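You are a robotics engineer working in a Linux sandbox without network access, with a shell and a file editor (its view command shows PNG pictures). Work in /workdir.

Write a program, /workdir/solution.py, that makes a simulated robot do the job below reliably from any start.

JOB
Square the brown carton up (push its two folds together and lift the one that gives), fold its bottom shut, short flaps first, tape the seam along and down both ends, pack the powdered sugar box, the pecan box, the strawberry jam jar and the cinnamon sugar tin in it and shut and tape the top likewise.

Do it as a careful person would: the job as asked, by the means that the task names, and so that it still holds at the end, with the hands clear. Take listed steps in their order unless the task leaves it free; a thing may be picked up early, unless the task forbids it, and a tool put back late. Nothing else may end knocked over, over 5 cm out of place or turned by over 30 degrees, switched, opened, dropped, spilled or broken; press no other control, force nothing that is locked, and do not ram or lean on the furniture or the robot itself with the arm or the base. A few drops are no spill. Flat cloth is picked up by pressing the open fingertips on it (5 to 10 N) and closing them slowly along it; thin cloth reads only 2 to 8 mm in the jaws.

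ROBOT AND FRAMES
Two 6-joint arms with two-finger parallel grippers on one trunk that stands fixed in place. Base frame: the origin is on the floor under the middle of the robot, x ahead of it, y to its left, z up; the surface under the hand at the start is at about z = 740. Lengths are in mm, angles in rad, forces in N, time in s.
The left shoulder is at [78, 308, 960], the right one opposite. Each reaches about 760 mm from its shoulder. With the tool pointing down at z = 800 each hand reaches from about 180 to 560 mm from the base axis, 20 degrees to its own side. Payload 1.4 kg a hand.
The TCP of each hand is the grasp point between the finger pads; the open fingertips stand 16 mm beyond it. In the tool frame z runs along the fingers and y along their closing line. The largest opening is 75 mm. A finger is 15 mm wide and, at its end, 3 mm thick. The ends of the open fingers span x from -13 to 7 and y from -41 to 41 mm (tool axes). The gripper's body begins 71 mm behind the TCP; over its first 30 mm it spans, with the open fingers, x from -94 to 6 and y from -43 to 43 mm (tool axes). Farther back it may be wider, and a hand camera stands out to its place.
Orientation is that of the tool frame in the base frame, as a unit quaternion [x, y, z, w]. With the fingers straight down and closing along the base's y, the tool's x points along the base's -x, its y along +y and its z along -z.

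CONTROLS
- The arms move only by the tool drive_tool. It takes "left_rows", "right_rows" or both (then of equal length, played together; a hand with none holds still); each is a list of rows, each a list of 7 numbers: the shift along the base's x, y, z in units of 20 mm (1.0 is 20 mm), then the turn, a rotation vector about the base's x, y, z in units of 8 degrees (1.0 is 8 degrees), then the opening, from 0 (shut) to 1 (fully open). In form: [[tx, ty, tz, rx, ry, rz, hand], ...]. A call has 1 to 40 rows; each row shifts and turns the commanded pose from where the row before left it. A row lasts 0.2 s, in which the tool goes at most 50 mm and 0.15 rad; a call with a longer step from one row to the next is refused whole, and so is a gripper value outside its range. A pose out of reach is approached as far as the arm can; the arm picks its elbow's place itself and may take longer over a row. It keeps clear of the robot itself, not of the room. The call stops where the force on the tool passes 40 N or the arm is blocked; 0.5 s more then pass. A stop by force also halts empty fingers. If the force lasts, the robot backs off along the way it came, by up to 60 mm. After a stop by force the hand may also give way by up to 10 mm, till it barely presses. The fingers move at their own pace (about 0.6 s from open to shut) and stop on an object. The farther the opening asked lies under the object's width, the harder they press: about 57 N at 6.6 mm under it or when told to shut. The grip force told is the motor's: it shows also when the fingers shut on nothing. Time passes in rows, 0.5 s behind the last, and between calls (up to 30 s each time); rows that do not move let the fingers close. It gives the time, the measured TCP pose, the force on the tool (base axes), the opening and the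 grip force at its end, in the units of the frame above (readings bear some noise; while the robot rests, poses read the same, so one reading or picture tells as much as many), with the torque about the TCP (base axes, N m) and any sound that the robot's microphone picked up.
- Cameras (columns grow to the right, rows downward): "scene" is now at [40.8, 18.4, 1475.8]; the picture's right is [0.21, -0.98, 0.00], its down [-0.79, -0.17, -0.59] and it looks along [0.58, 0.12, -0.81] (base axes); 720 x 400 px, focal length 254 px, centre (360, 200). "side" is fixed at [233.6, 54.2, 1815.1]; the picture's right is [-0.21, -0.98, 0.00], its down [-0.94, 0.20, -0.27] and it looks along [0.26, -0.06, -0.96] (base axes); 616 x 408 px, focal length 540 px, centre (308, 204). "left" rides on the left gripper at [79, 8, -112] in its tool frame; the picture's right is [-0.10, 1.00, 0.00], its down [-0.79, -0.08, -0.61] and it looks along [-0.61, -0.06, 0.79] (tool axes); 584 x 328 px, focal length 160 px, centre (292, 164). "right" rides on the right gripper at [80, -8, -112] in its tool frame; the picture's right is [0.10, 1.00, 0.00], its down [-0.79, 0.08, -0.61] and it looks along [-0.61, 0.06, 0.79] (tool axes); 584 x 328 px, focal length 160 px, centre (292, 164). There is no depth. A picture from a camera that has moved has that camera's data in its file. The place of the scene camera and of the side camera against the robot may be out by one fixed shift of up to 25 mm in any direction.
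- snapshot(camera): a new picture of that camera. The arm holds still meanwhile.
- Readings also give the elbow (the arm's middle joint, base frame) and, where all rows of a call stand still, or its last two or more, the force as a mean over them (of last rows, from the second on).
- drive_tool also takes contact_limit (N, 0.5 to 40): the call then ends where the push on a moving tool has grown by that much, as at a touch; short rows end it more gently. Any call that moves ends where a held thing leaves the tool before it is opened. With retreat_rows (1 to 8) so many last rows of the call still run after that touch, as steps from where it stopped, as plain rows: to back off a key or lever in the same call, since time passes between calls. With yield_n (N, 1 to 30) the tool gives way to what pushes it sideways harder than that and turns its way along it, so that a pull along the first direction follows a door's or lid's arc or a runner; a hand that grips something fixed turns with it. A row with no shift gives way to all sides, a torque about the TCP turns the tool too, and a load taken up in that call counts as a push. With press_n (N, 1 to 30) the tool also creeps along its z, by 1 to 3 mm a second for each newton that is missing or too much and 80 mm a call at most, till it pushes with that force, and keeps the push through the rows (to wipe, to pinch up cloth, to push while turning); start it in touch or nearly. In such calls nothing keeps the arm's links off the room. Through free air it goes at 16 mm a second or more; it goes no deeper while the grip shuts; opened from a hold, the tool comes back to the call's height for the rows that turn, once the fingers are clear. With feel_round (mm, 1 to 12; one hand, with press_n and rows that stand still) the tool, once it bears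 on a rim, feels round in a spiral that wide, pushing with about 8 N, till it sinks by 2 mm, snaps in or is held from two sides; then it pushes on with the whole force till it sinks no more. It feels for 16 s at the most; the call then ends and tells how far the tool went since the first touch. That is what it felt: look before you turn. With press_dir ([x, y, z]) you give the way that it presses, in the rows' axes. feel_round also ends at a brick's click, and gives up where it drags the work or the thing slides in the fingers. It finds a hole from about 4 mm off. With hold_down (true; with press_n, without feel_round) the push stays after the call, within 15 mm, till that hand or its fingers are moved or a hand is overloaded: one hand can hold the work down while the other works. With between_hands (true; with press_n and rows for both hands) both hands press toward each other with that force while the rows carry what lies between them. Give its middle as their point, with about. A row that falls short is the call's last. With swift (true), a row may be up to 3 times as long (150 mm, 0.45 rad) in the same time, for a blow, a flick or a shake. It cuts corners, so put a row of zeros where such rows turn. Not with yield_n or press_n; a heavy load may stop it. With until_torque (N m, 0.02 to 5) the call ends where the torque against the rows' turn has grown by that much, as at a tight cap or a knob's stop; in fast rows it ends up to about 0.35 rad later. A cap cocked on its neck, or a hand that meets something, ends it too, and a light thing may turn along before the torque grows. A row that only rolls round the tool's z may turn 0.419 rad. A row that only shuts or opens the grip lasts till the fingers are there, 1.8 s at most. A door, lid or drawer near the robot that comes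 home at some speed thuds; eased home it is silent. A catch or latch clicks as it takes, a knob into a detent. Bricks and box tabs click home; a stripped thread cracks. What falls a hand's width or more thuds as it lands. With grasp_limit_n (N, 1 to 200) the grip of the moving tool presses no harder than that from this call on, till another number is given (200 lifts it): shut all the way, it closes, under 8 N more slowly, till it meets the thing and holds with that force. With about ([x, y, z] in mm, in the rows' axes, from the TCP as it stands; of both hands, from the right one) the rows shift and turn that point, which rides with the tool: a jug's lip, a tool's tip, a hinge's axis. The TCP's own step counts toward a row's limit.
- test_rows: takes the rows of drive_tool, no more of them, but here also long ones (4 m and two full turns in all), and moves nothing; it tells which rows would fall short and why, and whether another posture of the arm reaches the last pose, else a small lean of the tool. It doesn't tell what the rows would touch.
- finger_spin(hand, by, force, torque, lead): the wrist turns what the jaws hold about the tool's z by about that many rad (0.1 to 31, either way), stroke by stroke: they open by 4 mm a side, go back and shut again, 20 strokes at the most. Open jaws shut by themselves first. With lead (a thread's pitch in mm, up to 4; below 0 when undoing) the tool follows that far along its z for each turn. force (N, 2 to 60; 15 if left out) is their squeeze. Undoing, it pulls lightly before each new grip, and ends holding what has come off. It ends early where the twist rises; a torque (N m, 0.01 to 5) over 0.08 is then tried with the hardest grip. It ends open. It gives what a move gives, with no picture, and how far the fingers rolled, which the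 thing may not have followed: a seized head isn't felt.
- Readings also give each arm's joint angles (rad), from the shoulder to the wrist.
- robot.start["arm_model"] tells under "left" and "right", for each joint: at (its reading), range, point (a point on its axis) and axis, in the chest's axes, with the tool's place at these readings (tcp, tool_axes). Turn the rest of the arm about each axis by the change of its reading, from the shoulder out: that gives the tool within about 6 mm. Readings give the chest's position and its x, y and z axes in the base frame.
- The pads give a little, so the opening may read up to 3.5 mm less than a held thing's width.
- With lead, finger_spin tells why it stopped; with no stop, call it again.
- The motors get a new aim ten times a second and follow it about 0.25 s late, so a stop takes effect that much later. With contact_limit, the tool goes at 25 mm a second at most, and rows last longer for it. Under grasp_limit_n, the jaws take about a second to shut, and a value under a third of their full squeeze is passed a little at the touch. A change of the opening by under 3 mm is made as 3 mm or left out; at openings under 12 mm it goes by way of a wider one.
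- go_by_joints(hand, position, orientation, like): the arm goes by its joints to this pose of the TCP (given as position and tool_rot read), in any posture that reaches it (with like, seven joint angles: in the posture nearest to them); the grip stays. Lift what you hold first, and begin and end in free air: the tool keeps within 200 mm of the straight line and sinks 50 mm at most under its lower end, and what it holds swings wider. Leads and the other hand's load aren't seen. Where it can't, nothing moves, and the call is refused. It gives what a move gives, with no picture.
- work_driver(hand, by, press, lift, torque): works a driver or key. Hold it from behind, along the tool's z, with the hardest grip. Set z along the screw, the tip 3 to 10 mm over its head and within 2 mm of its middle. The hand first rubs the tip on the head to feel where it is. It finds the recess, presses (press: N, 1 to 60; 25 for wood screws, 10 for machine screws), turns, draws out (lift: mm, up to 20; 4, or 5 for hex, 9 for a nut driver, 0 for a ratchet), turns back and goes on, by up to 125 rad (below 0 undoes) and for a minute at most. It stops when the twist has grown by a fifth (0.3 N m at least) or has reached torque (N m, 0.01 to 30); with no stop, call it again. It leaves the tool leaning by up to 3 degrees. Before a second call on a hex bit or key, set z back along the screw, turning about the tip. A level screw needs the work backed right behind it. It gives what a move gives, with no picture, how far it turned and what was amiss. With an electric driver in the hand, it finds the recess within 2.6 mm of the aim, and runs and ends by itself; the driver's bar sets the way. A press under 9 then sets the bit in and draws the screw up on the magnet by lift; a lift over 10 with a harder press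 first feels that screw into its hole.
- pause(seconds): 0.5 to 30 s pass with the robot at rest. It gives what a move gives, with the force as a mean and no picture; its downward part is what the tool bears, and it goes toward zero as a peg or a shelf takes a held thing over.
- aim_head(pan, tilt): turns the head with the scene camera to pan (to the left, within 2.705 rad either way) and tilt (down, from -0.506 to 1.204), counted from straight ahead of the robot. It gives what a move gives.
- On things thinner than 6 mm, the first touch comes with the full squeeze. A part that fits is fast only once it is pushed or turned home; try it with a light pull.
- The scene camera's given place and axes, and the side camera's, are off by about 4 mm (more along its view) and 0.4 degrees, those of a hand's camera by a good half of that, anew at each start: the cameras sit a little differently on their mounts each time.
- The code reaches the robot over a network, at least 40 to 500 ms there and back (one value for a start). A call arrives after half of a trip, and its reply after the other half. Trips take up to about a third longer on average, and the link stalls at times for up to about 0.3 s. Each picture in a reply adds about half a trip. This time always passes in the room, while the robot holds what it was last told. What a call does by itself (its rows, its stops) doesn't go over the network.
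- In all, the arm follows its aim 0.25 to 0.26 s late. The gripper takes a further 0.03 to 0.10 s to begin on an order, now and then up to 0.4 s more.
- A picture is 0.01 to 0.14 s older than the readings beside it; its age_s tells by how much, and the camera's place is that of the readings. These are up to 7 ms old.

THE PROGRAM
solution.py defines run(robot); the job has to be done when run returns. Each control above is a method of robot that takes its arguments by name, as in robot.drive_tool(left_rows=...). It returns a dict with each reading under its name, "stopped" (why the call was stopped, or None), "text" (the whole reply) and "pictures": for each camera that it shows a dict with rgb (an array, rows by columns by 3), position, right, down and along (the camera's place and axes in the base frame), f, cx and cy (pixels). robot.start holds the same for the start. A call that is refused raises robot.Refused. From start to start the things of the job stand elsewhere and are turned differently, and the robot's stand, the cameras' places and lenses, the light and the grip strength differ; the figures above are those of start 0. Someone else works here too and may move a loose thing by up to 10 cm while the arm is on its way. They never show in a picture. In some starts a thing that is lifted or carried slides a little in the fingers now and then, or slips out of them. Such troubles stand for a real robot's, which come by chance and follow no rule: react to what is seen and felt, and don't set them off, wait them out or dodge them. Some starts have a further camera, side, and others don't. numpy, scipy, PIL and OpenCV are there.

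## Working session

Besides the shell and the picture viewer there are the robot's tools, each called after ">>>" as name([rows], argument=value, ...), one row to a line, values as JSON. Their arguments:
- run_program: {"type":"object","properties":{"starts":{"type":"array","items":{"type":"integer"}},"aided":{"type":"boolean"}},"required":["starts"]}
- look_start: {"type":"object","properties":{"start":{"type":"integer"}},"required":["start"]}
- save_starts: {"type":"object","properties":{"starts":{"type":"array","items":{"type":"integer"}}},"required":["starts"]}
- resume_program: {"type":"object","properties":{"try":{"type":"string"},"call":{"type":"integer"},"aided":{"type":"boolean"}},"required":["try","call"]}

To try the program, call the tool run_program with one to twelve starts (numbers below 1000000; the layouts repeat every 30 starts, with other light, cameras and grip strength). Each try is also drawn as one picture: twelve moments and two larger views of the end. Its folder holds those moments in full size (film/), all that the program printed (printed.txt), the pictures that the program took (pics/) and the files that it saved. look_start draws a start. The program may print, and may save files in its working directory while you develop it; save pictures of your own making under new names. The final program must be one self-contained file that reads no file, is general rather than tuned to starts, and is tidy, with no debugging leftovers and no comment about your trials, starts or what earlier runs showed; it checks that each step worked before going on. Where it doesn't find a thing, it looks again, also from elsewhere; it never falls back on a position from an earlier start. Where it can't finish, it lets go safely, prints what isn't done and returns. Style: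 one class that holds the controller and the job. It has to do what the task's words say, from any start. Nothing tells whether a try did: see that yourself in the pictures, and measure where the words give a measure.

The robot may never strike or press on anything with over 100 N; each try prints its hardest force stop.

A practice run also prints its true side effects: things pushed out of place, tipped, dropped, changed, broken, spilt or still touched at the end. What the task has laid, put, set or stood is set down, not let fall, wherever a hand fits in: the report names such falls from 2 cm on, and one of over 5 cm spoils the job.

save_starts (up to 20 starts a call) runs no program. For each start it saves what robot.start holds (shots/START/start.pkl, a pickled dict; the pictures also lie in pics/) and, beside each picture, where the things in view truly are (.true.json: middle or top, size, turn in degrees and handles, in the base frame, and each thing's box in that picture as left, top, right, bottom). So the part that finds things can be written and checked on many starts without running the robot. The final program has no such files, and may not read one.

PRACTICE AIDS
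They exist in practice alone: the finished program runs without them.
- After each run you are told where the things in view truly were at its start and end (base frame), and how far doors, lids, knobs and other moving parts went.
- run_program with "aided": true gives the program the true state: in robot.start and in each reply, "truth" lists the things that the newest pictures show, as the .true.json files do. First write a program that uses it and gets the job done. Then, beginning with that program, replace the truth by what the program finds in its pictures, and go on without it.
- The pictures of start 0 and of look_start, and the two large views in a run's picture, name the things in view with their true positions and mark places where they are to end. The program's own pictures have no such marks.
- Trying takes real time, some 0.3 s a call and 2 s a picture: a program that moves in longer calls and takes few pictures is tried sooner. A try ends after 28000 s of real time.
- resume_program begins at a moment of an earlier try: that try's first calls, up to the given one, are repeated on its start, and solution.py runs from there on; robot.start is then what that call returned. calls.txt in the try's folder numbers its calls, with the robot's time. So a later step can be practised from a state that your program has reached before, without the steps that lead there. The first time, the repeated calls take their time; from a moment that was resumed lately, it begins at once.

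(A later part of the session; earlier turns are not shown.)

```bash
cd /workdir && cat src/d_open.py src/e_flaps.py
```

```text
    # ------------------------------------------------------------------ the carton's frame

    def at(self, x, y, z):
        """A point of the carton's frame, z above the table."""
        return self.carton.foot + rot_z(self.carton.yaw) @ vec(x, y, z)

    def along(self, x, y, z):
        return rot_z(self.carton.yaw) @ vec(x, y, z)

    def tool(self, heading, tilt, camera):
        """A tool's axes, with headings counted from the carton's X."""
        return rot_z(self.carton.yaw) @ tool(heading, tilt, camera)

    def carton_blocks(self):
        carton, axes = self.carton, rot_z(self.carton.yaw)
        if carton.hinge:
            top = carton.hinge + 6 + FLAP * max(0, *map(cos, carton.flaps.values()))
            return [block(carton.foot, axes, (-104, -74, 0), (104, 74, top))]
        side, deep = axes @ rot_y(-carton.shear), 4 + 30 * sin(carton.shear)
        return [block(self.at(-102, 0, 4), side, (0, -127, -deep), (WIDTH, 127, 4)),
                block(self.at(102, 0, 4), side, (0, -127, -4), (WIDTH, 127, deep)),
                block(self.at(-102, 0, 4) + side[:, 0] * WIDTH, axes, (0, -127, -deep), (LENGTH, 127, 4))]

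    # ------------------------------------------------------------------ squaring up

    def choose_backstop(self):
        """The left fingertips on the table at the left fold, their edge as high as its crease."""
        blocks = self.room(carton=False)[1:] + [
            block(self.carton.foot, rot_z(self.carton.yaw), (-88, -127, 0), (100, 127, 150)),
            block(ZERO, LEVEL, (0, -900, 600), (1200, 900, TABLE - 10))]
        options = ((None, [way(self.at(x, 0, 0), self.tool(heading, tilt, heading + side), TIP, 0,
                               self.along(push, 0, -5)) for x, push in ((-120, 0), (-104, 18))])
                   for tilt, (heading, side) in product(
                       (44, 38, 50), ((20, -90), (35, -90), (5, -90), (50, -90), (-10, 90), (-25, 90))))
        return self.choose('left', options, blocks, enough=14)

    def on_fold(self, start, shear, force):
        """Carries the right fold from a waypoint on it to this shear; the hand rights itself on the way."""
        rise = self.along(cos(shear) - cos(start.shear), 0, sin(shear) - sin(start.shear)) * 140
        righting = np.cross(start.rot[:, 2], self.tool(100, start.lean, 0)[:, 2])
        turn = unit(righting) * math.degrees(math.asin(np.linalg.norm(righting)))
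        return moved(start, rise, rot=turned(turn * np.interp(shear, (65, 115), (0, 1))) @ start.rot,
                     force=self.along(force[0], 0, force[1]))

    def choose_pusher(self, wider=0):
        """The right fingers at the right fold: one on the table, the other as high as the crease."""
        shear = self.carton.shear

        def ways(tilt, heading, lean):
            grip = 8.6 / sin(tilt) - 6 + wider
            start = way(self.at(102 + 140 * cos(shear), 0, 3 + 140 * sin(shear)),
                        self.tool(heading, tilt, heading + 90), (4, grip / 2 + 1.5, 16), grip)
            start = moved(start, shear=shear, lean=lean)
            return [moved(start, self.along(20, 0, 0)), self.on_fold(start, shear + 8, (-22, 0)),
                    self.on_fold(start, 65, (-7, -3)), self.on_fold(start, 100, (-3, -10)),
                    self.on_fold(start, 135, (-2, -10))]

        options = ((option, ways(*option)) for option in product((30, 24, 36), (170, 150, 130, 115), (6, 16, 26)))
        return self.choose('right', options, self.room(carton=False)[1:], enough=12)

    def flap_pinch(self, middle, axes, slant, x, back=0., dip=5., grip=0.):
        """The left fingers on the upper near flap of a tube with this middle and these axes."""
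        rot = rot_z(slant) @ rot_y(dip) @ frame(vec(1, 0, 0), vec(0, 1, 0))
        return way(middle + axes @ (vec(x, -113, 72) - rot[:, 2] * back), axes @ rot, grip=grip)

    def choose_pinch(self):
        middle, axes = self.at(0, 0, 74), rot_z(self.carton.yaw)
        upright = self.spot.foot + UP * 127, rot_z(self.spot.yaw) @ rot_x(-90)
        options = (((slant, x, dip), [self.flap_pinch(middle, axes, slant, x, 85, dip + 3, 60),
                                      self.flap_pinch(middle, axes, slant, x, 0, dip),
                                      self.flap_pinch(*upright, slant, x, 0, 0)])
                   for dip, x, slant in product((5, 14), (-35, -55), (30, 38, 22, 46)))
        return self.choose('left', options, self.room(carton=False)[1:], enough=10)

    def outline(self):
        return np.array([self.at(x, y, 5) for x in range(-100, 241, 34) for y in range(-127, 128, 42)])

    def rate_place(self, floor):
        """How well the flat carton can be opened, bent over and stood up where it lies."""
        leaning = np.array([self.at(-104 - z, y, z) for z in (10, 30, 50) for y in range(-127, 128, 32)])
        others = self.room(carton=False)[1:]
        worth = min(self.gaps(self.outline(), others).min() + 4, self.gaps(leaning, others).min() - 8,
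                    min(self.at(-120, 0, 0)[0], self.at(272, 0, 0)[0]) - self.edge - 10,
                    self.carton.foot[0] - self.edge - 70)
        for choice in (self.choose_pinch, self.choose_backstop, self.choose_pusher):
            if worth > floor:
                worth = min(worth, choice()[0])
        return worth

    def as_if(self, shift, turn, question, *arguments):
        """Answers a question about the carton as if it were shifted and turned."""
        home = self.carton
        self.carton = Record(**{**vars(home), 'foot': home.foot + shift, 'yaw': home.yaw + turn})
        answer = question(*arguments)
        self.carton = home
        return answer

    def slide_path(self, shift, turn):
        """The stops (shift, turn) of a slide that keeps the carton off other things, and its rate."""
        others, best = self.room(carton=False)[1:], (-1e9, None)
        now = min(10, self.gaps(self.outline(), others).min())
        for via in (shift / 2, shift * vec(1, 0, 0), shift * vec(0, 1, 0)):
            for early in (turn / 2, 0, turn):
                stops = np.array([(0, 0, 0, 0), (*via, early), (*shift, turn)])
                places = np.vstack([np.linspace(a, b, 5)[1:] for a, b in zip(stops, stops[1:])])
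                outlines = np.vstack([self.as_if(p[:3], p[3], self.outline) for p in places])
                worth = self.gaps(outlines, others).min() - now + 15
                if worth > best[0]:
                    best = (worth, [(via, early), (shift, turn)])
                if worth >= 14:
                    return best
        return best

    def choose_press(self, hand, x, path):
        """Fingertips over the flat carton, on it, and on it at each stop of a slide."""
        spots = [self.as_if(*stop, self.at, x, -25, 6) for stop in [(ZERO, 0), *path]]
        heading = -45 if hand == 'left' else 10
        options = ((None, [way(p, tool(heading, tilt, heading + 180), TIP, 0)
                           for p in (spots[0] + UP * 40, *spots)]) for tilt in range(0, 49, 8))
        return self.choose(hand, options, self.room(carton=False)[1:], enough=12)

    def better_place(self):
        """The shortest slide of the flat carton that leaves room and reach for both hands."""
        yaw, best = self.carton.yaw, (min(14, self.rate_place(-1e9)), None)
        turns = {0, *(wrap(goal - yaw) for goal in (-100, -88) if abs(goal - yaw) > 10)}
        moves = [(2.5 + math.hypot(x, y) / 50 + abs(turn) / 12, vec(x, y, 0), turn)
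                 for x, y, turn in product(range(-125, 51, 25), range(-150, 126, 25), turns)]
        for cost, shift, turn in sorted(moves, key=lambda move: move[0]):
            if 14 - cost <= best[0]:
                break
            worth = min(14, self.as_if(shift, turn, self.rate_place, best[0] + cost))
            if worth - cost > best[0]:
                clear, path = self.slide_path(shift, turn)
                if min(worth, clear) - cost > best[0] and (not turn or self.choose_press('left', -55, path)[0] >= 8):
                    best = (min(worth, clear) - cost, path)
        return best[1]

    def slide_flat(self):
        """Slides the flat carton, under the fingertips, to where both hands can work on it."""
        for _ in range(3):
            path = self.better_place()
            if not path:
                return
            both = self.choose_press('left', -55, path)[0] >= 8
            presses, ways = {'left': -55, 'right': 150} if both else {'right': 60}, {}
            for hand, x in presses.items():
                above, *stops = self.choose_press(hand, x, path)[2]
                self.travel(hand, above)
                press = -4.5 * UP
                ways[hand] = [stops[0], way(force=press)]
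                for a, b in zip(stops, stops[1:]):
                    slide = b.point - a.point
                    ways[hand] += [way(force=press + 3.5 * slide / max(10, np.linalg.norm(slide))), b]
                ways[hand].append(way(force=press))
            self.settle(*presses)
            self.go(8, **ways)
            self.let_go(**{hand: UP * 50 for hand in presses})
            for hand in presses:
                self.park(hand)
            self.look()

    def skim(self, **moves):
        """Feels for the table with these hands (waypoint, shift), then skims over it by the shifts."""
        self.go(6, **{hand: [moved(w, -3 * UP, force=ZERO), way(force=-2.5 * UP)] for hand, (w, _) in moves.items()})
        level = {hand: moved(w, UP * (self.where(hand) - w.point)[2], force=ZERO) for hand, (w, _) in moves.items()}
        self.go(5, **{hand: [moved(w, UP * 2), moved(w, UP * 2 + moves[hand][1]),
                             moved(w, moves[hand][1], force=-4 * UP)] for hand, w in level.items()})

    def let_go(self, **shifts):
        """Ends all pushing where these hands are, and draws them off by the given shifts."""
        here = {hand: moved(self.aim(hand), self.where(hand) - self.aim(hand).point, force=ZERO)
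                for hand in shifts}
        self.go(12, **{hand: [w, moved(w, shifts[hand] / 5), moved(w, shifts[hand])] for hand, w in here.items()})

    def push_folds(self, push, wider):
        """Pushes the two folds together, lifts the right one as it gives, and bends the tube over."""
        stop, pusher = moved(self.choose_backstop()[2][0], force=ZERO), self.choose_pusher(wider)[2][0]
        self.travel('left', moved(stop, UP * 60))
        self.travel('right', moved(pusher, UP * 60))
        self.go(15, left=moved(stop, UP * 22), right=moved(pusher, UP * 22))
        self.settle('left', 'right')
        self.look('left', 'right')
        if pusher.shear < 12:
            self.skim(left=(stop, self.along(20, 0, 0)), right=(pusher, self.along(-26, 0, 0)))
        else:
            self.skim(left=(stop, self.along(18, 0, 0)))
            self.go(5, right=[moved(pusher, UP * 4), moved(pusher, self.along(-24, 0, 4))])

        def carry(*stages):
            """Takes the fold through (shear, push, press); tells how much it lags behind the last."""
            self.go(6, left=[way(force=self.along(.7 * push, 0, -5)) for _, push, _ in stages],
                    right=[self.on_fold(start, max(shear, start.shear), (-push, -press))
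                           for shear, push, press in stages])
            return (self.where('right') - self.aim('right').point) @ self.along(1, 0, 0)

        start = moved(pusher, self.along(-22, 0, 0))
        carry((0, 10 if pusher.shear < 12 else 5, 1))
        start = moved(start, self.where('right') - start.point)
        if start.shear < 12 and (carry((10, 10, 0), (10, push, 0), (10, push, 0)) < -30
                                 or carry((17, 15, 0), (25, 12, 1), (45, 8.5, 2)) > 10):
            carry((3, 7, 0))
        elif carry((60, 7, 3), (75, 6, 4), (90, 4.5, 6), (92, 3.5, 11)) > 22:
            carry((40, 0, 0))
        else:
            return self.bend_over(start, stop)
        self.let_go(left=self.along(-20, 0, 50), right=self.along(40, 0, 45))

    def bend_over(self, start, stop):
        """Presses the upright tube's corner far past square, so that it springs back to square."""
        start = moved(start, self.along(1, 0, 0) * ((self.where('right') - self.aim('right').point)
                                                    @ self.along(.5, 0, 0)))
        self.go(15, left=[way(force=ZERO), moved(stop, self.along(-10, 0, 70)),
                          moved(stop, self.along(-130, 0, 150))])
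        self.go(7, right=[self.on_fold(start, shear, (push, -10))
                          for shear, push in ((105, -3), (120, -2), (130, -1.5), (137, -1.5))])
        self.go(7, right=[self.on_fold(start, shear, (-1, -3)) for shear in (128, 115, 100)])
        self.let_go(right=self.along(15, 0, 50))

    def square_up(self):
        for push, wider in ((19, 0), (26, 0), (26, -4), (26, 4), (26, 0)):
            self.push_folds(push, wider)
            self.park('right')
            self.look(shear=(88, 2, 35))
            if self.carton.shear > 76:
                return
            if self.rate_place(-1e9) < -8:
                break
        raise RuntimeError('the flat carton does not open')

    def stand_up(self, hinge):
        """Takes the lying carton by its upper near flap and stands it on the work spot, near end up."""
        def lying():
            return self.at(140 * cos(self.carton.shear), 0, 74), rot_z(self.carton.yaw)

        slant, x, dip = self.choose_pinch()[1]
        self.travel('left', self.flap_pinch(*lying(), slant, x, 85, dip + 3, 60))
        self.settle('left')
        self.look('left')
        self.go(8, left=self.flap_pinch(*lying(), slant, x, 0, dip, 60))
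        self.go(rows=4, left=way(grip=0), squeeze=200)
        middle, turn, tail, path = lying()[0], wrap(self.spot.yaw - self.carton.yaw), hinge - 51.5, []
        for u in np.linspace(0, 1, 7):
            tilted = rot_z(self.carton.yaw + turn * u) @ rot_x(-90 * u)
            place = middle + (self.spot.foot - middle) * u
            place[2] = TABLE + tail * sin(90 * u) + 74 * cos(90 * u) + 25
            path.append(self.flap_pinch(place, tilted, slant, x, 0, dip * (1 - u)))
        self.go(12, left=path)
        self.go(5, left=self.flap_pinch(self.spot.foot + UP * (tail + 5), tilted, slant, x, 0, 0))
        self.carton = Record(foot=self.spot.foot, yaw=self.spot.yaw, shear=85, hinge=hinge,
                             flaps=dict(left=0, right=0, near=0, far=0))
        self.look()
        if not self.carton.hinge:
            raise RuntimeError('the carton does not stand')
        for _ in range(2):
            if np.linalg.norm(self.carton.foot - self.spot.foot) > 9 or abs(self.carton.yaw - self.spot.yaw) > 4:
                held, back = self.aim('left'), rot_z(self.spot.yaw - self.carton.yaw)
                goal = moved(held, self.spot.foot + back @ (held.point - self.carton.foot) - held.point,
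                             rot=back @ held.rot)
                self.go(5, left=[moved(held, UP * 22), moved(goal, UP * 22), goal])
                self.look()
        for _ in range(2):
            if self.carton.shear < 86:
                self.pull_square()
                self.look()
        self.go(rows=4, left=way(grip=50))
        self.step('left', self.along(-50, 0, 60))
        self.park('left')
        self.look()

    def pull_square(self):
        """While the left hand holds the far flap, the right one draws the near right corner past square."""
        top, x = self.carton.hinge + FLAP, 100 - 45 * cos(self.carton.shear)
        stops = [(x - 28, -38, top + 30), (x - 28, -38, top - 22), (132, -42, top - 22), (75, -40, top - 22),
                 (70, -38, top + 30)]
        options = ((None, [way(self.at(*stop), self.tool(heading, tilt, camera), TIP, 0) for stop in stops])
                   for tilt, heading, camera in product((15, 25, 35), (60, 90), (-60, -90, -120)))
        above, *ways = self.choose('right', options, self.hand_blocks('left'), enough=12)[2]
        self.travel('right', above)
        self.go(6, right=ways)
        self.park('right')

    # ------------------------------------------------------------------ folding the flaps

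    def on_short_flap(self, side, angle, grip=OPEN, out=0., push=1.):
        """The right hand astride a short flap's crease, its inner finger bearing on the flap.

        While the flap is steep the finger's sloping back cams its edge over, so that the push is
        mostly downward and the light carton stays put.
        """
        inward = vec(-side, 0, 0)
        up_flap, off_flap = (inward * sin(angle) + UP * cos(angle),
                             UP * sin(angle) - inward * cos(angle))
        if angle < 45:
            tip = up_flap * FLAP - unit(inward + UP) * 18
        else:
            tip = up_flap * np.interp(angle, (45, 90), (FLAP - 18, 56))
        tip = vec(side * LENGTH / 2, -30, self.carton.hinge) + tip + off_flap * 3.5 + UP * out
        lean = np.interp(angle, (58, 112), (36, 0))
        rot = rot_y(-side * lean) @ tool(90, np.interp(angle, (45, 130), (14 - 7 * side, 3)), -90)
        slant = np.interp(angle, (0, 55, 90), (16, 20, 0))
        force = (inward * sin(slant) - UP * cos(slant)) * push * np.interp(
            angle, (0, 20, 45, 70, 100, 160), (3.3, 4, 6.5, 7.5, 4, 1.5))
        return way(self.at(*tip), rot_z(self.carton.yaw) @ rot, (-3, side * (grip / 2 + 1.5), 16), grip,
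                   self.along(*force))

    def fold_short(self, side):
        """Folds a short flap far into the carton, so that it springs back to level."""
        name = 'right' if side > 0 else 'left'
        start = self.carton.flaps[name]
        self.travel('right', self.on_short_flap(side, start, out=35, push=0))
        self.settle('right')
        self.look('right')
        self.go(6, right=self.on_short_flap(side, start, push=0))
        for part in ((12, 25), (35, 45, 60), (75, 95)):
            self.go(5, right=[self.on_short_flap(side, max(a, start)) for a in part])
        if side * (self.where('right') - self.aim('right').point) @ self.along(1, 0, 0) > 18:
            self.let_go(right=UP * 70)
        else:
            farthest = (160, 26) if self.carton.hinge == HINGE_INVERTED else (152, 33)
            self.go(4, right=[self.on_short_flap(side, *stop) for stop in ((120, 56), (140, 44), farthest)])
            self.go(6, right=[self.on_short_flap(side, 140, 42), self.on_short_flap(side, 117, 54, push=0)])
            self.go(12, right=[self.on_short_flap(side, 80, 54, 35, 0), self.on_short_flap(side, 45, 54, 55, 0)])
            self.carton.flaps[name] = 92
        self.look()

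    def fold_shorts(self):
        """Folds first the flap whose push squares the carton; lying in it, that one keeps it square."""
        sides = dict(left=-1, right=1)
        for name in sorted(sides, key=lambda name: sides[name] * (90.5 - self.carton.shear)):
            for _ in range(3):
                if self.carton.flaps[name] < 78:
                    self.fold_short(sides[name])
            if self.carton.flaps[name] < 72:
                raise RuntimeError(f'the {name} short flap does not stay down')

    def on_long_flap(self, side, angle, back=0., lift=0., grip=0., press=0.):
        """The left fingers round the left end of a long flap that is folded by this angle."""
        fold = rot_x(side * angle)
        point = vec(-88 - back, side * WIDTH / 2, self.carton.hinge + 4 + lift) + fold @ vec(0, 0, 50)
        rot = rot_z(self.carton.yaw) @ rot_y(back / 8 * sin(angle)) @ fold @ tool(0, 82, 180)
        return way(self.at(*point), rot, grip=grip, force=-press * UP)

    def presser(self, y, up, press=0., grip=0., x=77.):
        """The right hand's farther fingertip on the right end of the long flaps."""
        rot = self.tool(100, 16, 195) if x < 100 else self.tool(75, 38, 215)
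        side = np.sign(rot[:, 1] @ self.along(0, 1, 0))
        return way(self.at(x, y, self.carton.hinge + 6 + up), rot, (-3, side * grip / 2, 16), grip, -press * UP)

    def keeper(self, up, press=0., back=0.):
        """The left fingertips on both long flaps, astride the seam."""
        return way(self.at(-60 - back, 0, self.carton.hinge + 6 + up), self.tool(0, 49, 180), (7, 0, 16), 30,
                   -press * UP)

    def roll_long(self, side, press):
        """Pinches a long flap and rolls it over as far as the lower finger lets it."""
        name = 'far' if side > 0 else 'near'
        start = self.carton.flaps[name]
        self.travel('left', self.on_long_flap(side, start, 60, grip=40))
        self.settle('left')
        self.look('left')
        self.go(10, left=self.on_long_flap(side, start, grip=40))
        self.go(rows=4, left=way(grip=0), squeeze=200)
        self.go(10, left=[self.on_long_flap(side, a, press=press) for a in np.linspace(start, 74, 7)])
        self.carton.flaps[name] = 74

    def leave_long(self, side):
        self.go(rows=4, left=self.on_long_flap(side, 72, 0, 3, 16))
        self.go(10, left=self.on_long_flap(side, 72, 55, 3, 16))

    def fold_longs(self):
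        """Folds both long flaps, the right hand holding each in turn, and leaves the left one on both."""
        self.roll_long(1, 4.5)
        self.look()
        if not self.carton.hinge or self.carton.flaps['far'] < 55:
            raise RuntimeError('the far long flap does not fold')
        self.travel('right', self.presser(10, 55, x=125))
        self.go(10, right=[self.presser(20, 38), self.presser(20, 14), self.presser(20, 14, 5)])
        self.leave_long(1)
        self.go(5, right=self.presser(20, 0, 11))
        self.carton.flaps['far'] = 88
        self.roll_long(-1, 4)
        self.go(6, right=[self.presser(26, 39, 4), *(self.presser(26, 39, 4, grip) for grip in (14, 28, 42))], rows=2)
        self.go(6, right=self.presser(21, 14, 10, 42))
        self.leave_long(-1)
        self.go(5, right=self.presser(21, 0, 16, 42))
        self.carton.flaps.update(near=88, far=88)
        self.go(12, left=[self.on_long_flap(-1, 72, 75, 40, 16), self.keeper(45, back=30), self.keeper(22)])
        self.look('left')
        self.go(5, left=self.keeper(0))
        self.go(rows=5, left=self.keeper(0, 9), right=self.presser(21, 0, 0, 42))
        self.go(12, right=[self.presser(21, 30, 0, 42), self.presser(0, 55, 0, 42, 125)])
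        self.look()
```

```bash
cd /workdir && cat src/f_tape.py src/g_flip.py src/h_pack.py src/z_main.py
```

```text
    # ------------------------------------------------------------------ taping

    def on_gun(self, up, grip, hold=GUN_TOOL):
        """The right hand round the tape gun's handle."""
        axes = rot_z(self.gun.yaw)
        point = self.gun.foot + axes @ (GUN_GRIP if hold is GUN_TOOL else GUN_GRIP - vec(15, 0, 0))
        return way(point + vec(-.08, .08, 1) * up, axes @ hold, grip=grip, force=ZERO)

    def take_gun(self, hold, lift):
        self.travel('right', self.on_gun(70, OPEN, hold))
        self.settle('right')
        self.look_at(self.gun, 'right')
        self.go(12, right=[self.on_gun(60, OPEN, hold), self.on_gun(0, OPEN, hold)])
        self.go(rows=5, right=way(grip=0), squeeze=200)
        foot, axes = self.gun.foot, rot_z(self.gun.yaw)
        self.gun.held = True
        self.load('right', [block(foot, axes, *part) for part in GUN_PARTS], (4.5, foot + axes @ vec(20, -5, 25)))
        self.gun.roller = (ROLLER - GUN_GRIP) @ GUN_TOOL
        self.go(12, right=self.on_gun(lift, 0, hold))

    def set_gun(self, hold, place):
        self.gun.foot, self.gun.yaw = place
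        self.go(12, right=[self.on_gun(30, 0, hold), self.on_gun(6, 0, hold)])
        self.settle('right')
        self.go(3, right=self.on_gun(-2, 0, hold))
        self.load('right')
        self.go(rows=3, right=self.on_gun(0, 0, hold))
        self.go(rows=4, right=way(grip=OPEN))
        self.go(15, right=self.on_gun(110, OPEN, hold))
        self.gun.held = False

    def move_gun(self, place):
        """Lays the gun elsewhere. For this the hand takes it the other way round, which turns its wrist less."""
        hold = tool(0, 34, 180)
        self.take_gun(hold, 30)
        self.set_gun(hold, place)

    def ready_gun(self):
        """Lays the gun clear of the work and turned so that the wrist can take it for taping."""
        x, y = self.gun.foot[:2]
        foot = vec(min(np.clip(x, 470, 530), self.edge + 225), y - np.clip(y + 545, 0, 90), TABLE)
        self.gun.home, self.gun.rest = (self.gun.foot, self.gun.yaw), (foot, atan2(foot[1] + 260, foot[0] - 100) + 62)
        self.move_gun(self.gun.rest)

    def fetch_gun(self):
        self.take_gun(GUN_TOOL, 130)

    def return_gun(self):
        self.gun.foot, self.gun.yaw = self.gun.rest
        self.travel('right', self.on_gun(130, 0), 30)
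        self.set_gun(GUN_TOOL, self.gun.rest)

    def on_seam(self, x, z, lean, push=0., press=0.):
        """The gun's roller in the seam's plane, z above the shut flaps, the handle leaning to the right."""
        gun = frame(self.along(0, -1, 0), self.along(-sin(lean), 0, -cos(lean)))
        return way(self.at(x, 0, self.carton.hinge + 6 + z), gun @ GUN_TOOL, self.gun.roller, 0,
                   self.along(push, 0, -press))

    def backstop(self, out=0., push=0.):
        """The left fingertips on the left end wall, across from the roller."""
        return way(self.at(-104 - out, 0, self.carton.hinge - 22), self.tool(0, 62, 180), TIP, 0,
                   self.along(push, 0, 0))

    def roll(self, pace, *stops, **others):
        """Takes the roller through stops in the seam's plane; tells how often tape was heard to unroll."""
        before = self.rips
        self.go(pace, right=[self.on_seam(*stop) for stop in stops], **others)
        return self.rips - before

    def roll_seam(self, end):
        """Presses the roller on the right end of the seam and rolls it along."""
        self.roll(6, (85, 30, 5))
        self.settle('right')
        self.look('right')
        rips = self.roll(3, (85, 11, 5), (85, 11, 5, 0, 5))
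        self.look('right')
        rips += self.roll(3, (96, 11, 5, 0, 5.5))
        for x in np.linspace(96, end, 3)[1:]:
            self.look('right')
            rips += self.roll(4, (x, 11, 5, 0, 5.5))
        self.roll(8, (end, 11, 5), (end, 45, 5))
        return rips

    def roll_end(self):
        """Rolls tape up the right end wall while the left hand backs the carton."""
        self.travel('left', self.backstop(45))
        self.travel('right', self.on_seam(145, -46, 10), 30)
        self.settle(*HANDS)
        self.look(*HANDS)
        self.roll(5, (122, -46, 10), left=self.backstop(7))
        self.look('right')
        self.roll(3, (115, -46, 10), left=self.backstop())
        rips = self.roll(4, (115, -46, 10, -2.5), (115, -46, 10, -5.5), left=[self.backstop(0, 2), self.backstop(0, 5)])
        self.look('right')
        rips += self.roll(3, (115, -48, 10, -5.5), (115, -27, 10, -5.5))
        self.look('right')
        rips += self.roll(3, (115, -12, 10, -5.5))
        self.roll(3, (116, -12, 10), (117, 12, 8), (105, 25, 5), left=self.backstop())
        self.let_go(left=self.along(-45, 0, 10))
        return rips

    def tape(self):
        self.fetch_gun()
        self.travel('right', self.on_seam(85, 50, 5), 30)
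        self.log('tack', self.roll_seam(20))
        self.let_go(left=self.along(-40, 0, 40))
        for half in range(2):
            if half:
                self.bring_to_spot(1)
                self.bring_to_spot(1)
                self.fetch_gun()
            self.log('end', self.roll_end())
            self.log('seam', self.roll_seam(-15))
            self.return_gun()
            self.look()

    # ------------------------------------------------------------------ turning the carton over

    def on_ends(self, y, z, out=0., squeeze=0.):
        """A corner of a fingertip of each hand on the carton's end walls, so that it can swing between them."""
        rot = frame(self.along(-.46, .66, -.6), self.along(.15, -.67, -.74))
        finger = -np.sign(rot[:, 1] @ self.along(1, 0, 0)) * (OPEN / 2 + 3)
        return dict(
            left=way(self.at(-104 - out, y, z), self.tool(8, 56, 90), (-9, 0, 16), 0, self.along(squeeze, 0, 0)),
            right=way(self.at(104 + out, y, z), rot, (-9, finger, 16), OPEN, self.along(-squeeze, 0, 0)))

    def between(self, pace, *stages):
        self.go(pace, **{hand: [stage[hand] for stage in stages] for hand in HANDS})

    def on_walls(self, foot, facing, half, out=0., squeeze=0.):
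        """A fingertip of each hand on opposite walls; the right one's wall looks toward `facing`."""
        swing, z = .4 * (facing - self.spot.yaw), self.carton.hinge - 20
        left, right = (foot + rot_z(facing) @ p for p in (vec(-half - out, -42, z), vec(half + out, 0, z - 8)))
        line, heading = unit(right - left) * squeeze, self.spot.yaw + swing
        return dict(left=way(left, tool(heading, 53 + z / 7.5, heading + 180), TIP, 0, line),
                    right=way(right, tool(heading + 135, 33, heading - 45), TIP, 0, -line))

    def bring_to_spot(self, quarters=0):
        """Slides the standing carton onto the work spot between two fingertips, with a quarter turn or none."""
        carton, spot = self.carton, self.spot
        facing = spot.yaw - 90 * quarters + wrap(carton.yaw - spot.yaw, 90)
        half = 104 if abs(wrap(facing - carton.yaw, 180)) < 45 else 74
        for hand, w in self.on_walls(carton.foot, facing, half, 30).items():
            self.travel(hand, w)
        self.settle(*HANDS)
        self.look(*HANDS)
        carton = self.carton
        facing += wrap(carton.yaw - facing, 90)
        self.between(5, self.on_walls(carton.foot, facing, half))
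        self.go(rows=4, **self.on_walls(carton.foot, facing, half, squeeze=4))
        tips = [self.where(hand) - self.aim(hand).point for hand in HANDS]
        self.between(7, *(self.on_walls(carton.foot + (spot.foot - carton.foot) * u, facing + (spot.yaw - facing) * u,
                                        half, squeeze=4) for u in np.linspace(0, 1, 2 + 6 * quarters)[1:]))
        self.log('   lag', *(rot_z(spot.yaw).T @ (self.where(hand) - self.aim(hand).point) for hand in HANDS), tips)
        yaw = carton.yaw + spot.yaw - facing
        carton.foot, carton.yaw = spot.foot, spot.yaw + wrap(yaw - spot.yaw + 45, 180) - 45
        self.let_go(left=rot_z(spot.yaw) @ vec(-40, 0, 10), right=rot_z(spot.yaw) @ vec(35, -35, 50))
        self.look()

    def take_ends(self, y, z):
        for hand, w in self.on_ends(y - 15, z + 45, 45).items():
            self.travel(hand, w)
        self.between(15, self.on_ends(y, z, 25))
        self.settle(*HANDS)
        self.look(*HANDS)
        self.between(5, self.on_ends(y, z))
        self.go(rows=6, **self.on_ends(y, z, squeeze=4.5))

    def leave_ends(self, y, z):
        self.go(rows=4, **self.on_ends(y, z))
        self.between(8, self.on_ends(y, z, 22), self.on_ends(-40, 130, 35))
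        for hand in HANDS:
            self.park(hand)
        self.look()

    def centre_open(self):
        """Slides the open carton back to the work spot if it has strayed."""
        def stray():
            return self.spot.foot - self.carton.foot, self.spot.yaw - self.carton.yaw

        if np.linalg.norm(stray()[0]) > 18 or abs(stray()[1]) > 5:
            self.take_ends(0, self.carton.hinge - 30)
            self.carton.foot, self.carton.yaw = self.spot.foot, self.spot.yaw
            self.between(4, self.on_ends(0, self.carton.hinge - 30, squeeze=4.5))
            self.leave_ends(0, self.carton.hinge - 30)

    def roll_over(self, grasp, high, arc):
        """Lifts the carton below its middle, so that it swings over, and rolls it down on its edge."""
        self.take_ends(*grasp)
        self.between(6, self.on_ends(*high, squeeze=4.5))
        for stop in arc:
            self.between(4, self.on_ends(*stop, squeeze=4.5))
        self.carton.hinge, self.carton.flaps = HINGE_UPRIGHT, dict(left=0, right=0, near=0, far=0)
        self.leave_ends(*arc[-1])

    def turn_over(self):
        for _ in range(4):
            if self.carton.hinge == HINGE_UPRIGHT:
                return
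            if self.carton.hinge:
                self.roll_over((-22, 84), (-70, 158), ((-66, 135), (-40, 130), (-10, 119), (22, 98)))
            else:
                self.roll_over((-37, 58), (-45, 142), ((-35, 115), (-16, 92)))
        raise RuntimeError('the carton does not stand on its bottom')

    # ------------------------------------------------------------------ packing

    @staticmethod
    def on_thing(thing, rot, up=0., foot=None, wider=22.):
        """The fingertips round the top of a thing, where it is or with its foot elsewhere."""
        point = (thing.foot if foot is None else foot) + UP * (thing.size[2] - 11 + up)
        return way(point, rot, TIP, min(OPEN, thing.size[0] + wider), ZERO)

    def choose_take(self, thing, foot=None, yaw=None):
        """The right hand on a thing, tilted as it has to be inside the carton."""
        yaw = thing.yaw if yaw is None else yaw
        wanted = self.carton.yaw + 90 - 90 * thing.end
        cameras = [wanted + by for by in (0, 25, -25, 50, -50)] if thing.round else [yaw + 90, yaw - 90]
        options = ((camera, [self.on_thing(thing, tool(camera, 14, camera), up, foot) for up in (0, 60)])
                   for camera in cameras)
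        return self.choose('right', options, self.room(but=thing), bare=0, enough=9)

    def choose_fetch(self, thing):
        """The left hand on a thing, as nearly upright as its reach allows."""
        outward = atan2(*(thing.foot - self.arm['left'].base)[1::-1])
        cameras = [outward + by for by in (180, 150, -150, 120, -120, 90, -90)] if thing.round else [thing.yaw + 90, thing.yaw - 90]
        tilts = [(tilt, square) for tilt in (0, 12, 22, 30, 38) for square in (True, False)]
        rots = [tool(camera + 180 * (cos(camera - outward) < 0) if square else outward, tilt, camera)
                for tilt, square in sorted(tilts, key=lambda t: t[0] * (2 - t[1])) for camera in cameras]
        options = ((None, [self.on_thing(thing, rot, up) for up in (0, 60)]) for rot in rots)
        return self.choose('left', options, self.room(but=thing), bare=0, enough=9)

    def choose_relay(self, thing, rot):
        """A free place on the table where the left hand can set a thing for the right one."""
        blocks, best = self.room(but=thing), (-1e9, None, None)
        places = [vec(x, y, TABLE) for x in np.arange(self.edge + 55, 500, 25) for y in range(-110, 91, 25)]
        for foot in sorted(places, key=lambda p: np.linalg.norm(p[:2] - (360, 0))):
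            if self.gaps(foot[None] + UP * 5, blocks[1:])[0] < 58:
                continue
            for turn in sorted(range(-120, 121, 20), key=abs):
                worth = self.rate('left', [self.on_thing(thing, rot_z(turn) @ rot, up, foot) for up in (0, 60)],
                                  blocks, 0, best[0])
                if worth > best[0]:
                    worth = min(worth, self.choose_take(thing, foot, thing.yaw + turn)[0])
                if worth > best[0]:
                    best = (worth, foot, turn)
                if worth >= 9:
                    return best
        return best

    def near_thing(self, hand, thing, choice):
        """Comes down over a thing in two stages; tells the grasp, or nothing if the thing was moved."""
        low, above = choice(thing)[2]
        self.travel(hand, above)
        for up, slack in ((60, 30), (22, 12)):
            self.go(8, **{hand: moved(low, UP * up)})
            self.settle(hand)
            foot, yaw = thing.foot, thing.yaw
            self.look_at(thing, hand)
            turn = 0 if thing.round else wrap(thing.yaw - yaw, 180)
            if np.linalg.norm(thing.foot - foot) > slack or abs(turn) > slack:
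                self.go(10, **{hand: moved(low, UP * 60)})
                return None
            low = self.on_thing(thing, rot_z(turn) @ low.rot)
        return low

    def holds(self, hand, thing):
        return abs(self.width(hand) + 1.5 - thing.size[0]) < 6

    def pick(self, hand, thing, choice):
        """Grips a thing lightly and lifts it; tells the hand's axes in the grasp."""
        low = self.near_thing(hand, thing, choice)
        if low is None:
            return None
        self.go(6, **{hand: [moved(low, UP * 20), low]})
        self.settle(hand)
        self.go(rows=7, squeeze=20, **{hand: way(grip=0)})
        if self.holds(hand, thing):
            thing.held = True
            self.load(hand, [self.thing_block(thing)], (1.2, thing.foot))
            self.go(10, **{hand: moved(low, UP * 60, grip=0)})
            return low.rot
        self.go(rows=4, **{hand: way(grip=low.grip)})
        self.go(10, **{hand: moved(low, UP * 60)})
        return None

    def relay(self, thing):
        """Brings a thing within the right hand's reach."""
        rot = self.pick('left', thing, self.choose_fetch)
        rot = turned(np.cross(rot[:, 1], unit(rot[:, 1] * (1, 1, 0))) * 58) @ rot
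        _, foot, turn = self.choose_relay(thing, rot)
        low = self.on_thing(thing, rot_z(turn) @ rot, 0, foot)
        self.travel('left', moved(low, UP * 50, grip=0), 25)
        self.go(8, left=moved(low, UP * 12, grip=0))
        self.settle('left')
        self.go(3, left=[moved(low, -3 * UP, grip=0), way(force=-2 * UP)])
        self.load('left')
        self.go(rows=4, left=way(grip=low.grip, force=ZERO))
        self.go(12, left=moved(low, UP * 60))
        thing.held, thing.foot, thing.yaw = False, foot, thing.yaw + turn
        self.park('left')

    def in_carton(self, thing, high, share, grip=0.):
        """The right fingertips over a thing's place in the carton, gone this share of the way to its row.

        Only the gripper's body enters the carton: its camera and its wrist stay above the flaps.
        """
        x, y, lean, tilt = (40, -25, -4, 12) if thing.round else (47, 36, 15, 16)
        camera = 90 - 90 * thing.end
        rot = rot_x(lean * share + np.interp(high, (140, 235), (0, 12))) @ tool(camera, tilt, camera)
        return way(self.at(x * thing.end, y * share, high), rot_z(self.carton.yaw) @ rot, TIP, grip)

    def pack_thing(self, thing):
        if self.choose_take(thing)[0] < 6:
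            self.relay(thing)
        self.pick('right', thing, self.choose_take)
        self.travel('right', self.in_carton(thing, 235, 0), 25)
        self.go(8, right=self.in_carton(thing, 190, 0))
        self.settle('right')
        self.look('right')
        low, loose = 48 if thing.round else 43, thing.size[0] + 11
        self.go(7, right=[self.in_carton(thing, *stop) for stop in ((180, 0), (115, 0), (85, 1))])
        self.go(4, right=self.in_carton(thing, low + 12, 1))
        self.go(4, right=self.in_carton(thing, low, 1))
        self.look('right')
        self.load('right')
        self.go(rows=4, right=self.in_carton(thing, low, .9, loose))
        self.go(7, right=[self.in_carton(thing, *stop, loose) for stop in ((70, .85), (110, 0), (215, 0))])
        self.look('right')

    def pack(self):
        self.centre_open()
        for name, end in (('sugar', -1), ('pecan', 1), ('tin', 1), ('jar', -1)):
            thing = self.things[name]
            thing.end, thing.round, thing.row = end, name in ('tin', 'jar'), 0
            self.current = name
            self.pack_thing(thing)
        self.park('right')
        self.look()
        self.centre_open()

    # ------------------------------------------------------------------ the job

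    def choose_spot(self):
        """The work spot: in reach of both hands, with room for the carton to turn beside the tray."""
        for y in range(-225, -266, -10):
            foot = vec(435 + (y + 225) / 4, y, TABLE)
            if self.gaps(foot[None], [self.thing_block(self.tray)])[0] > 145:
                break
        self.spot = Record(foot=foot, yaw=atan2(y - 300, foot[0] - 60) - 6.5)

    def prepare(self):
        for hand in HANDS:
            self.step(hand, UP * max(0, 970 - self.where(hand)[2]))
        self.go(40, by_joints=True, **{hand: way(vec(330, 440 * side, 970), tool(20 * side, 20, 180 + 20 * side))
                                       for hand, side in zip(HANDS, (1, -1))})
        self.survey()
        self.choose_spot()
        self.ready_gun()
        self.park('right')

    def finish(self):
        self.move_gun(self.gun.home)
        for hand in HANDS:
            self.park(hand)
        self.look()

    def steps(self):
        return [('find the things', self.prepare),
                ('slide the carton within reach', self.slide_flat),
                ('square the carton up', self.square_up),
                ('stand the carton up', lambda: self.stand_up(HINGE_INVERTED)),
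                ('fold the short bottom flaps', self.fold_shorts),
                ('fold the long bottom flaps', self.fold_longs),
                ('tape the bottom', self.tape),
                ('turn the carton over', self.turn_over),
                ('pack the things', self.pack),
                ('fold the short top flaps', self.fold_shorts),
                ('fold the long top flaps', self.fold_longs),
                ('tape the top', self.tape),
                ('put the tape gun back', self.finish)]

    def work(self):
        steps = self.steps()
        for k, (name, step) in enumerate(steps):
            try:
                step()
            except (RuntimeError, self.robot.Refused) as trouble:
                print(f'Stopped: {trouble}. Not done:', '; '.join(name for name, _ in steps[k:]))
                return


def run(robot):
    Packer(robot).work()
```

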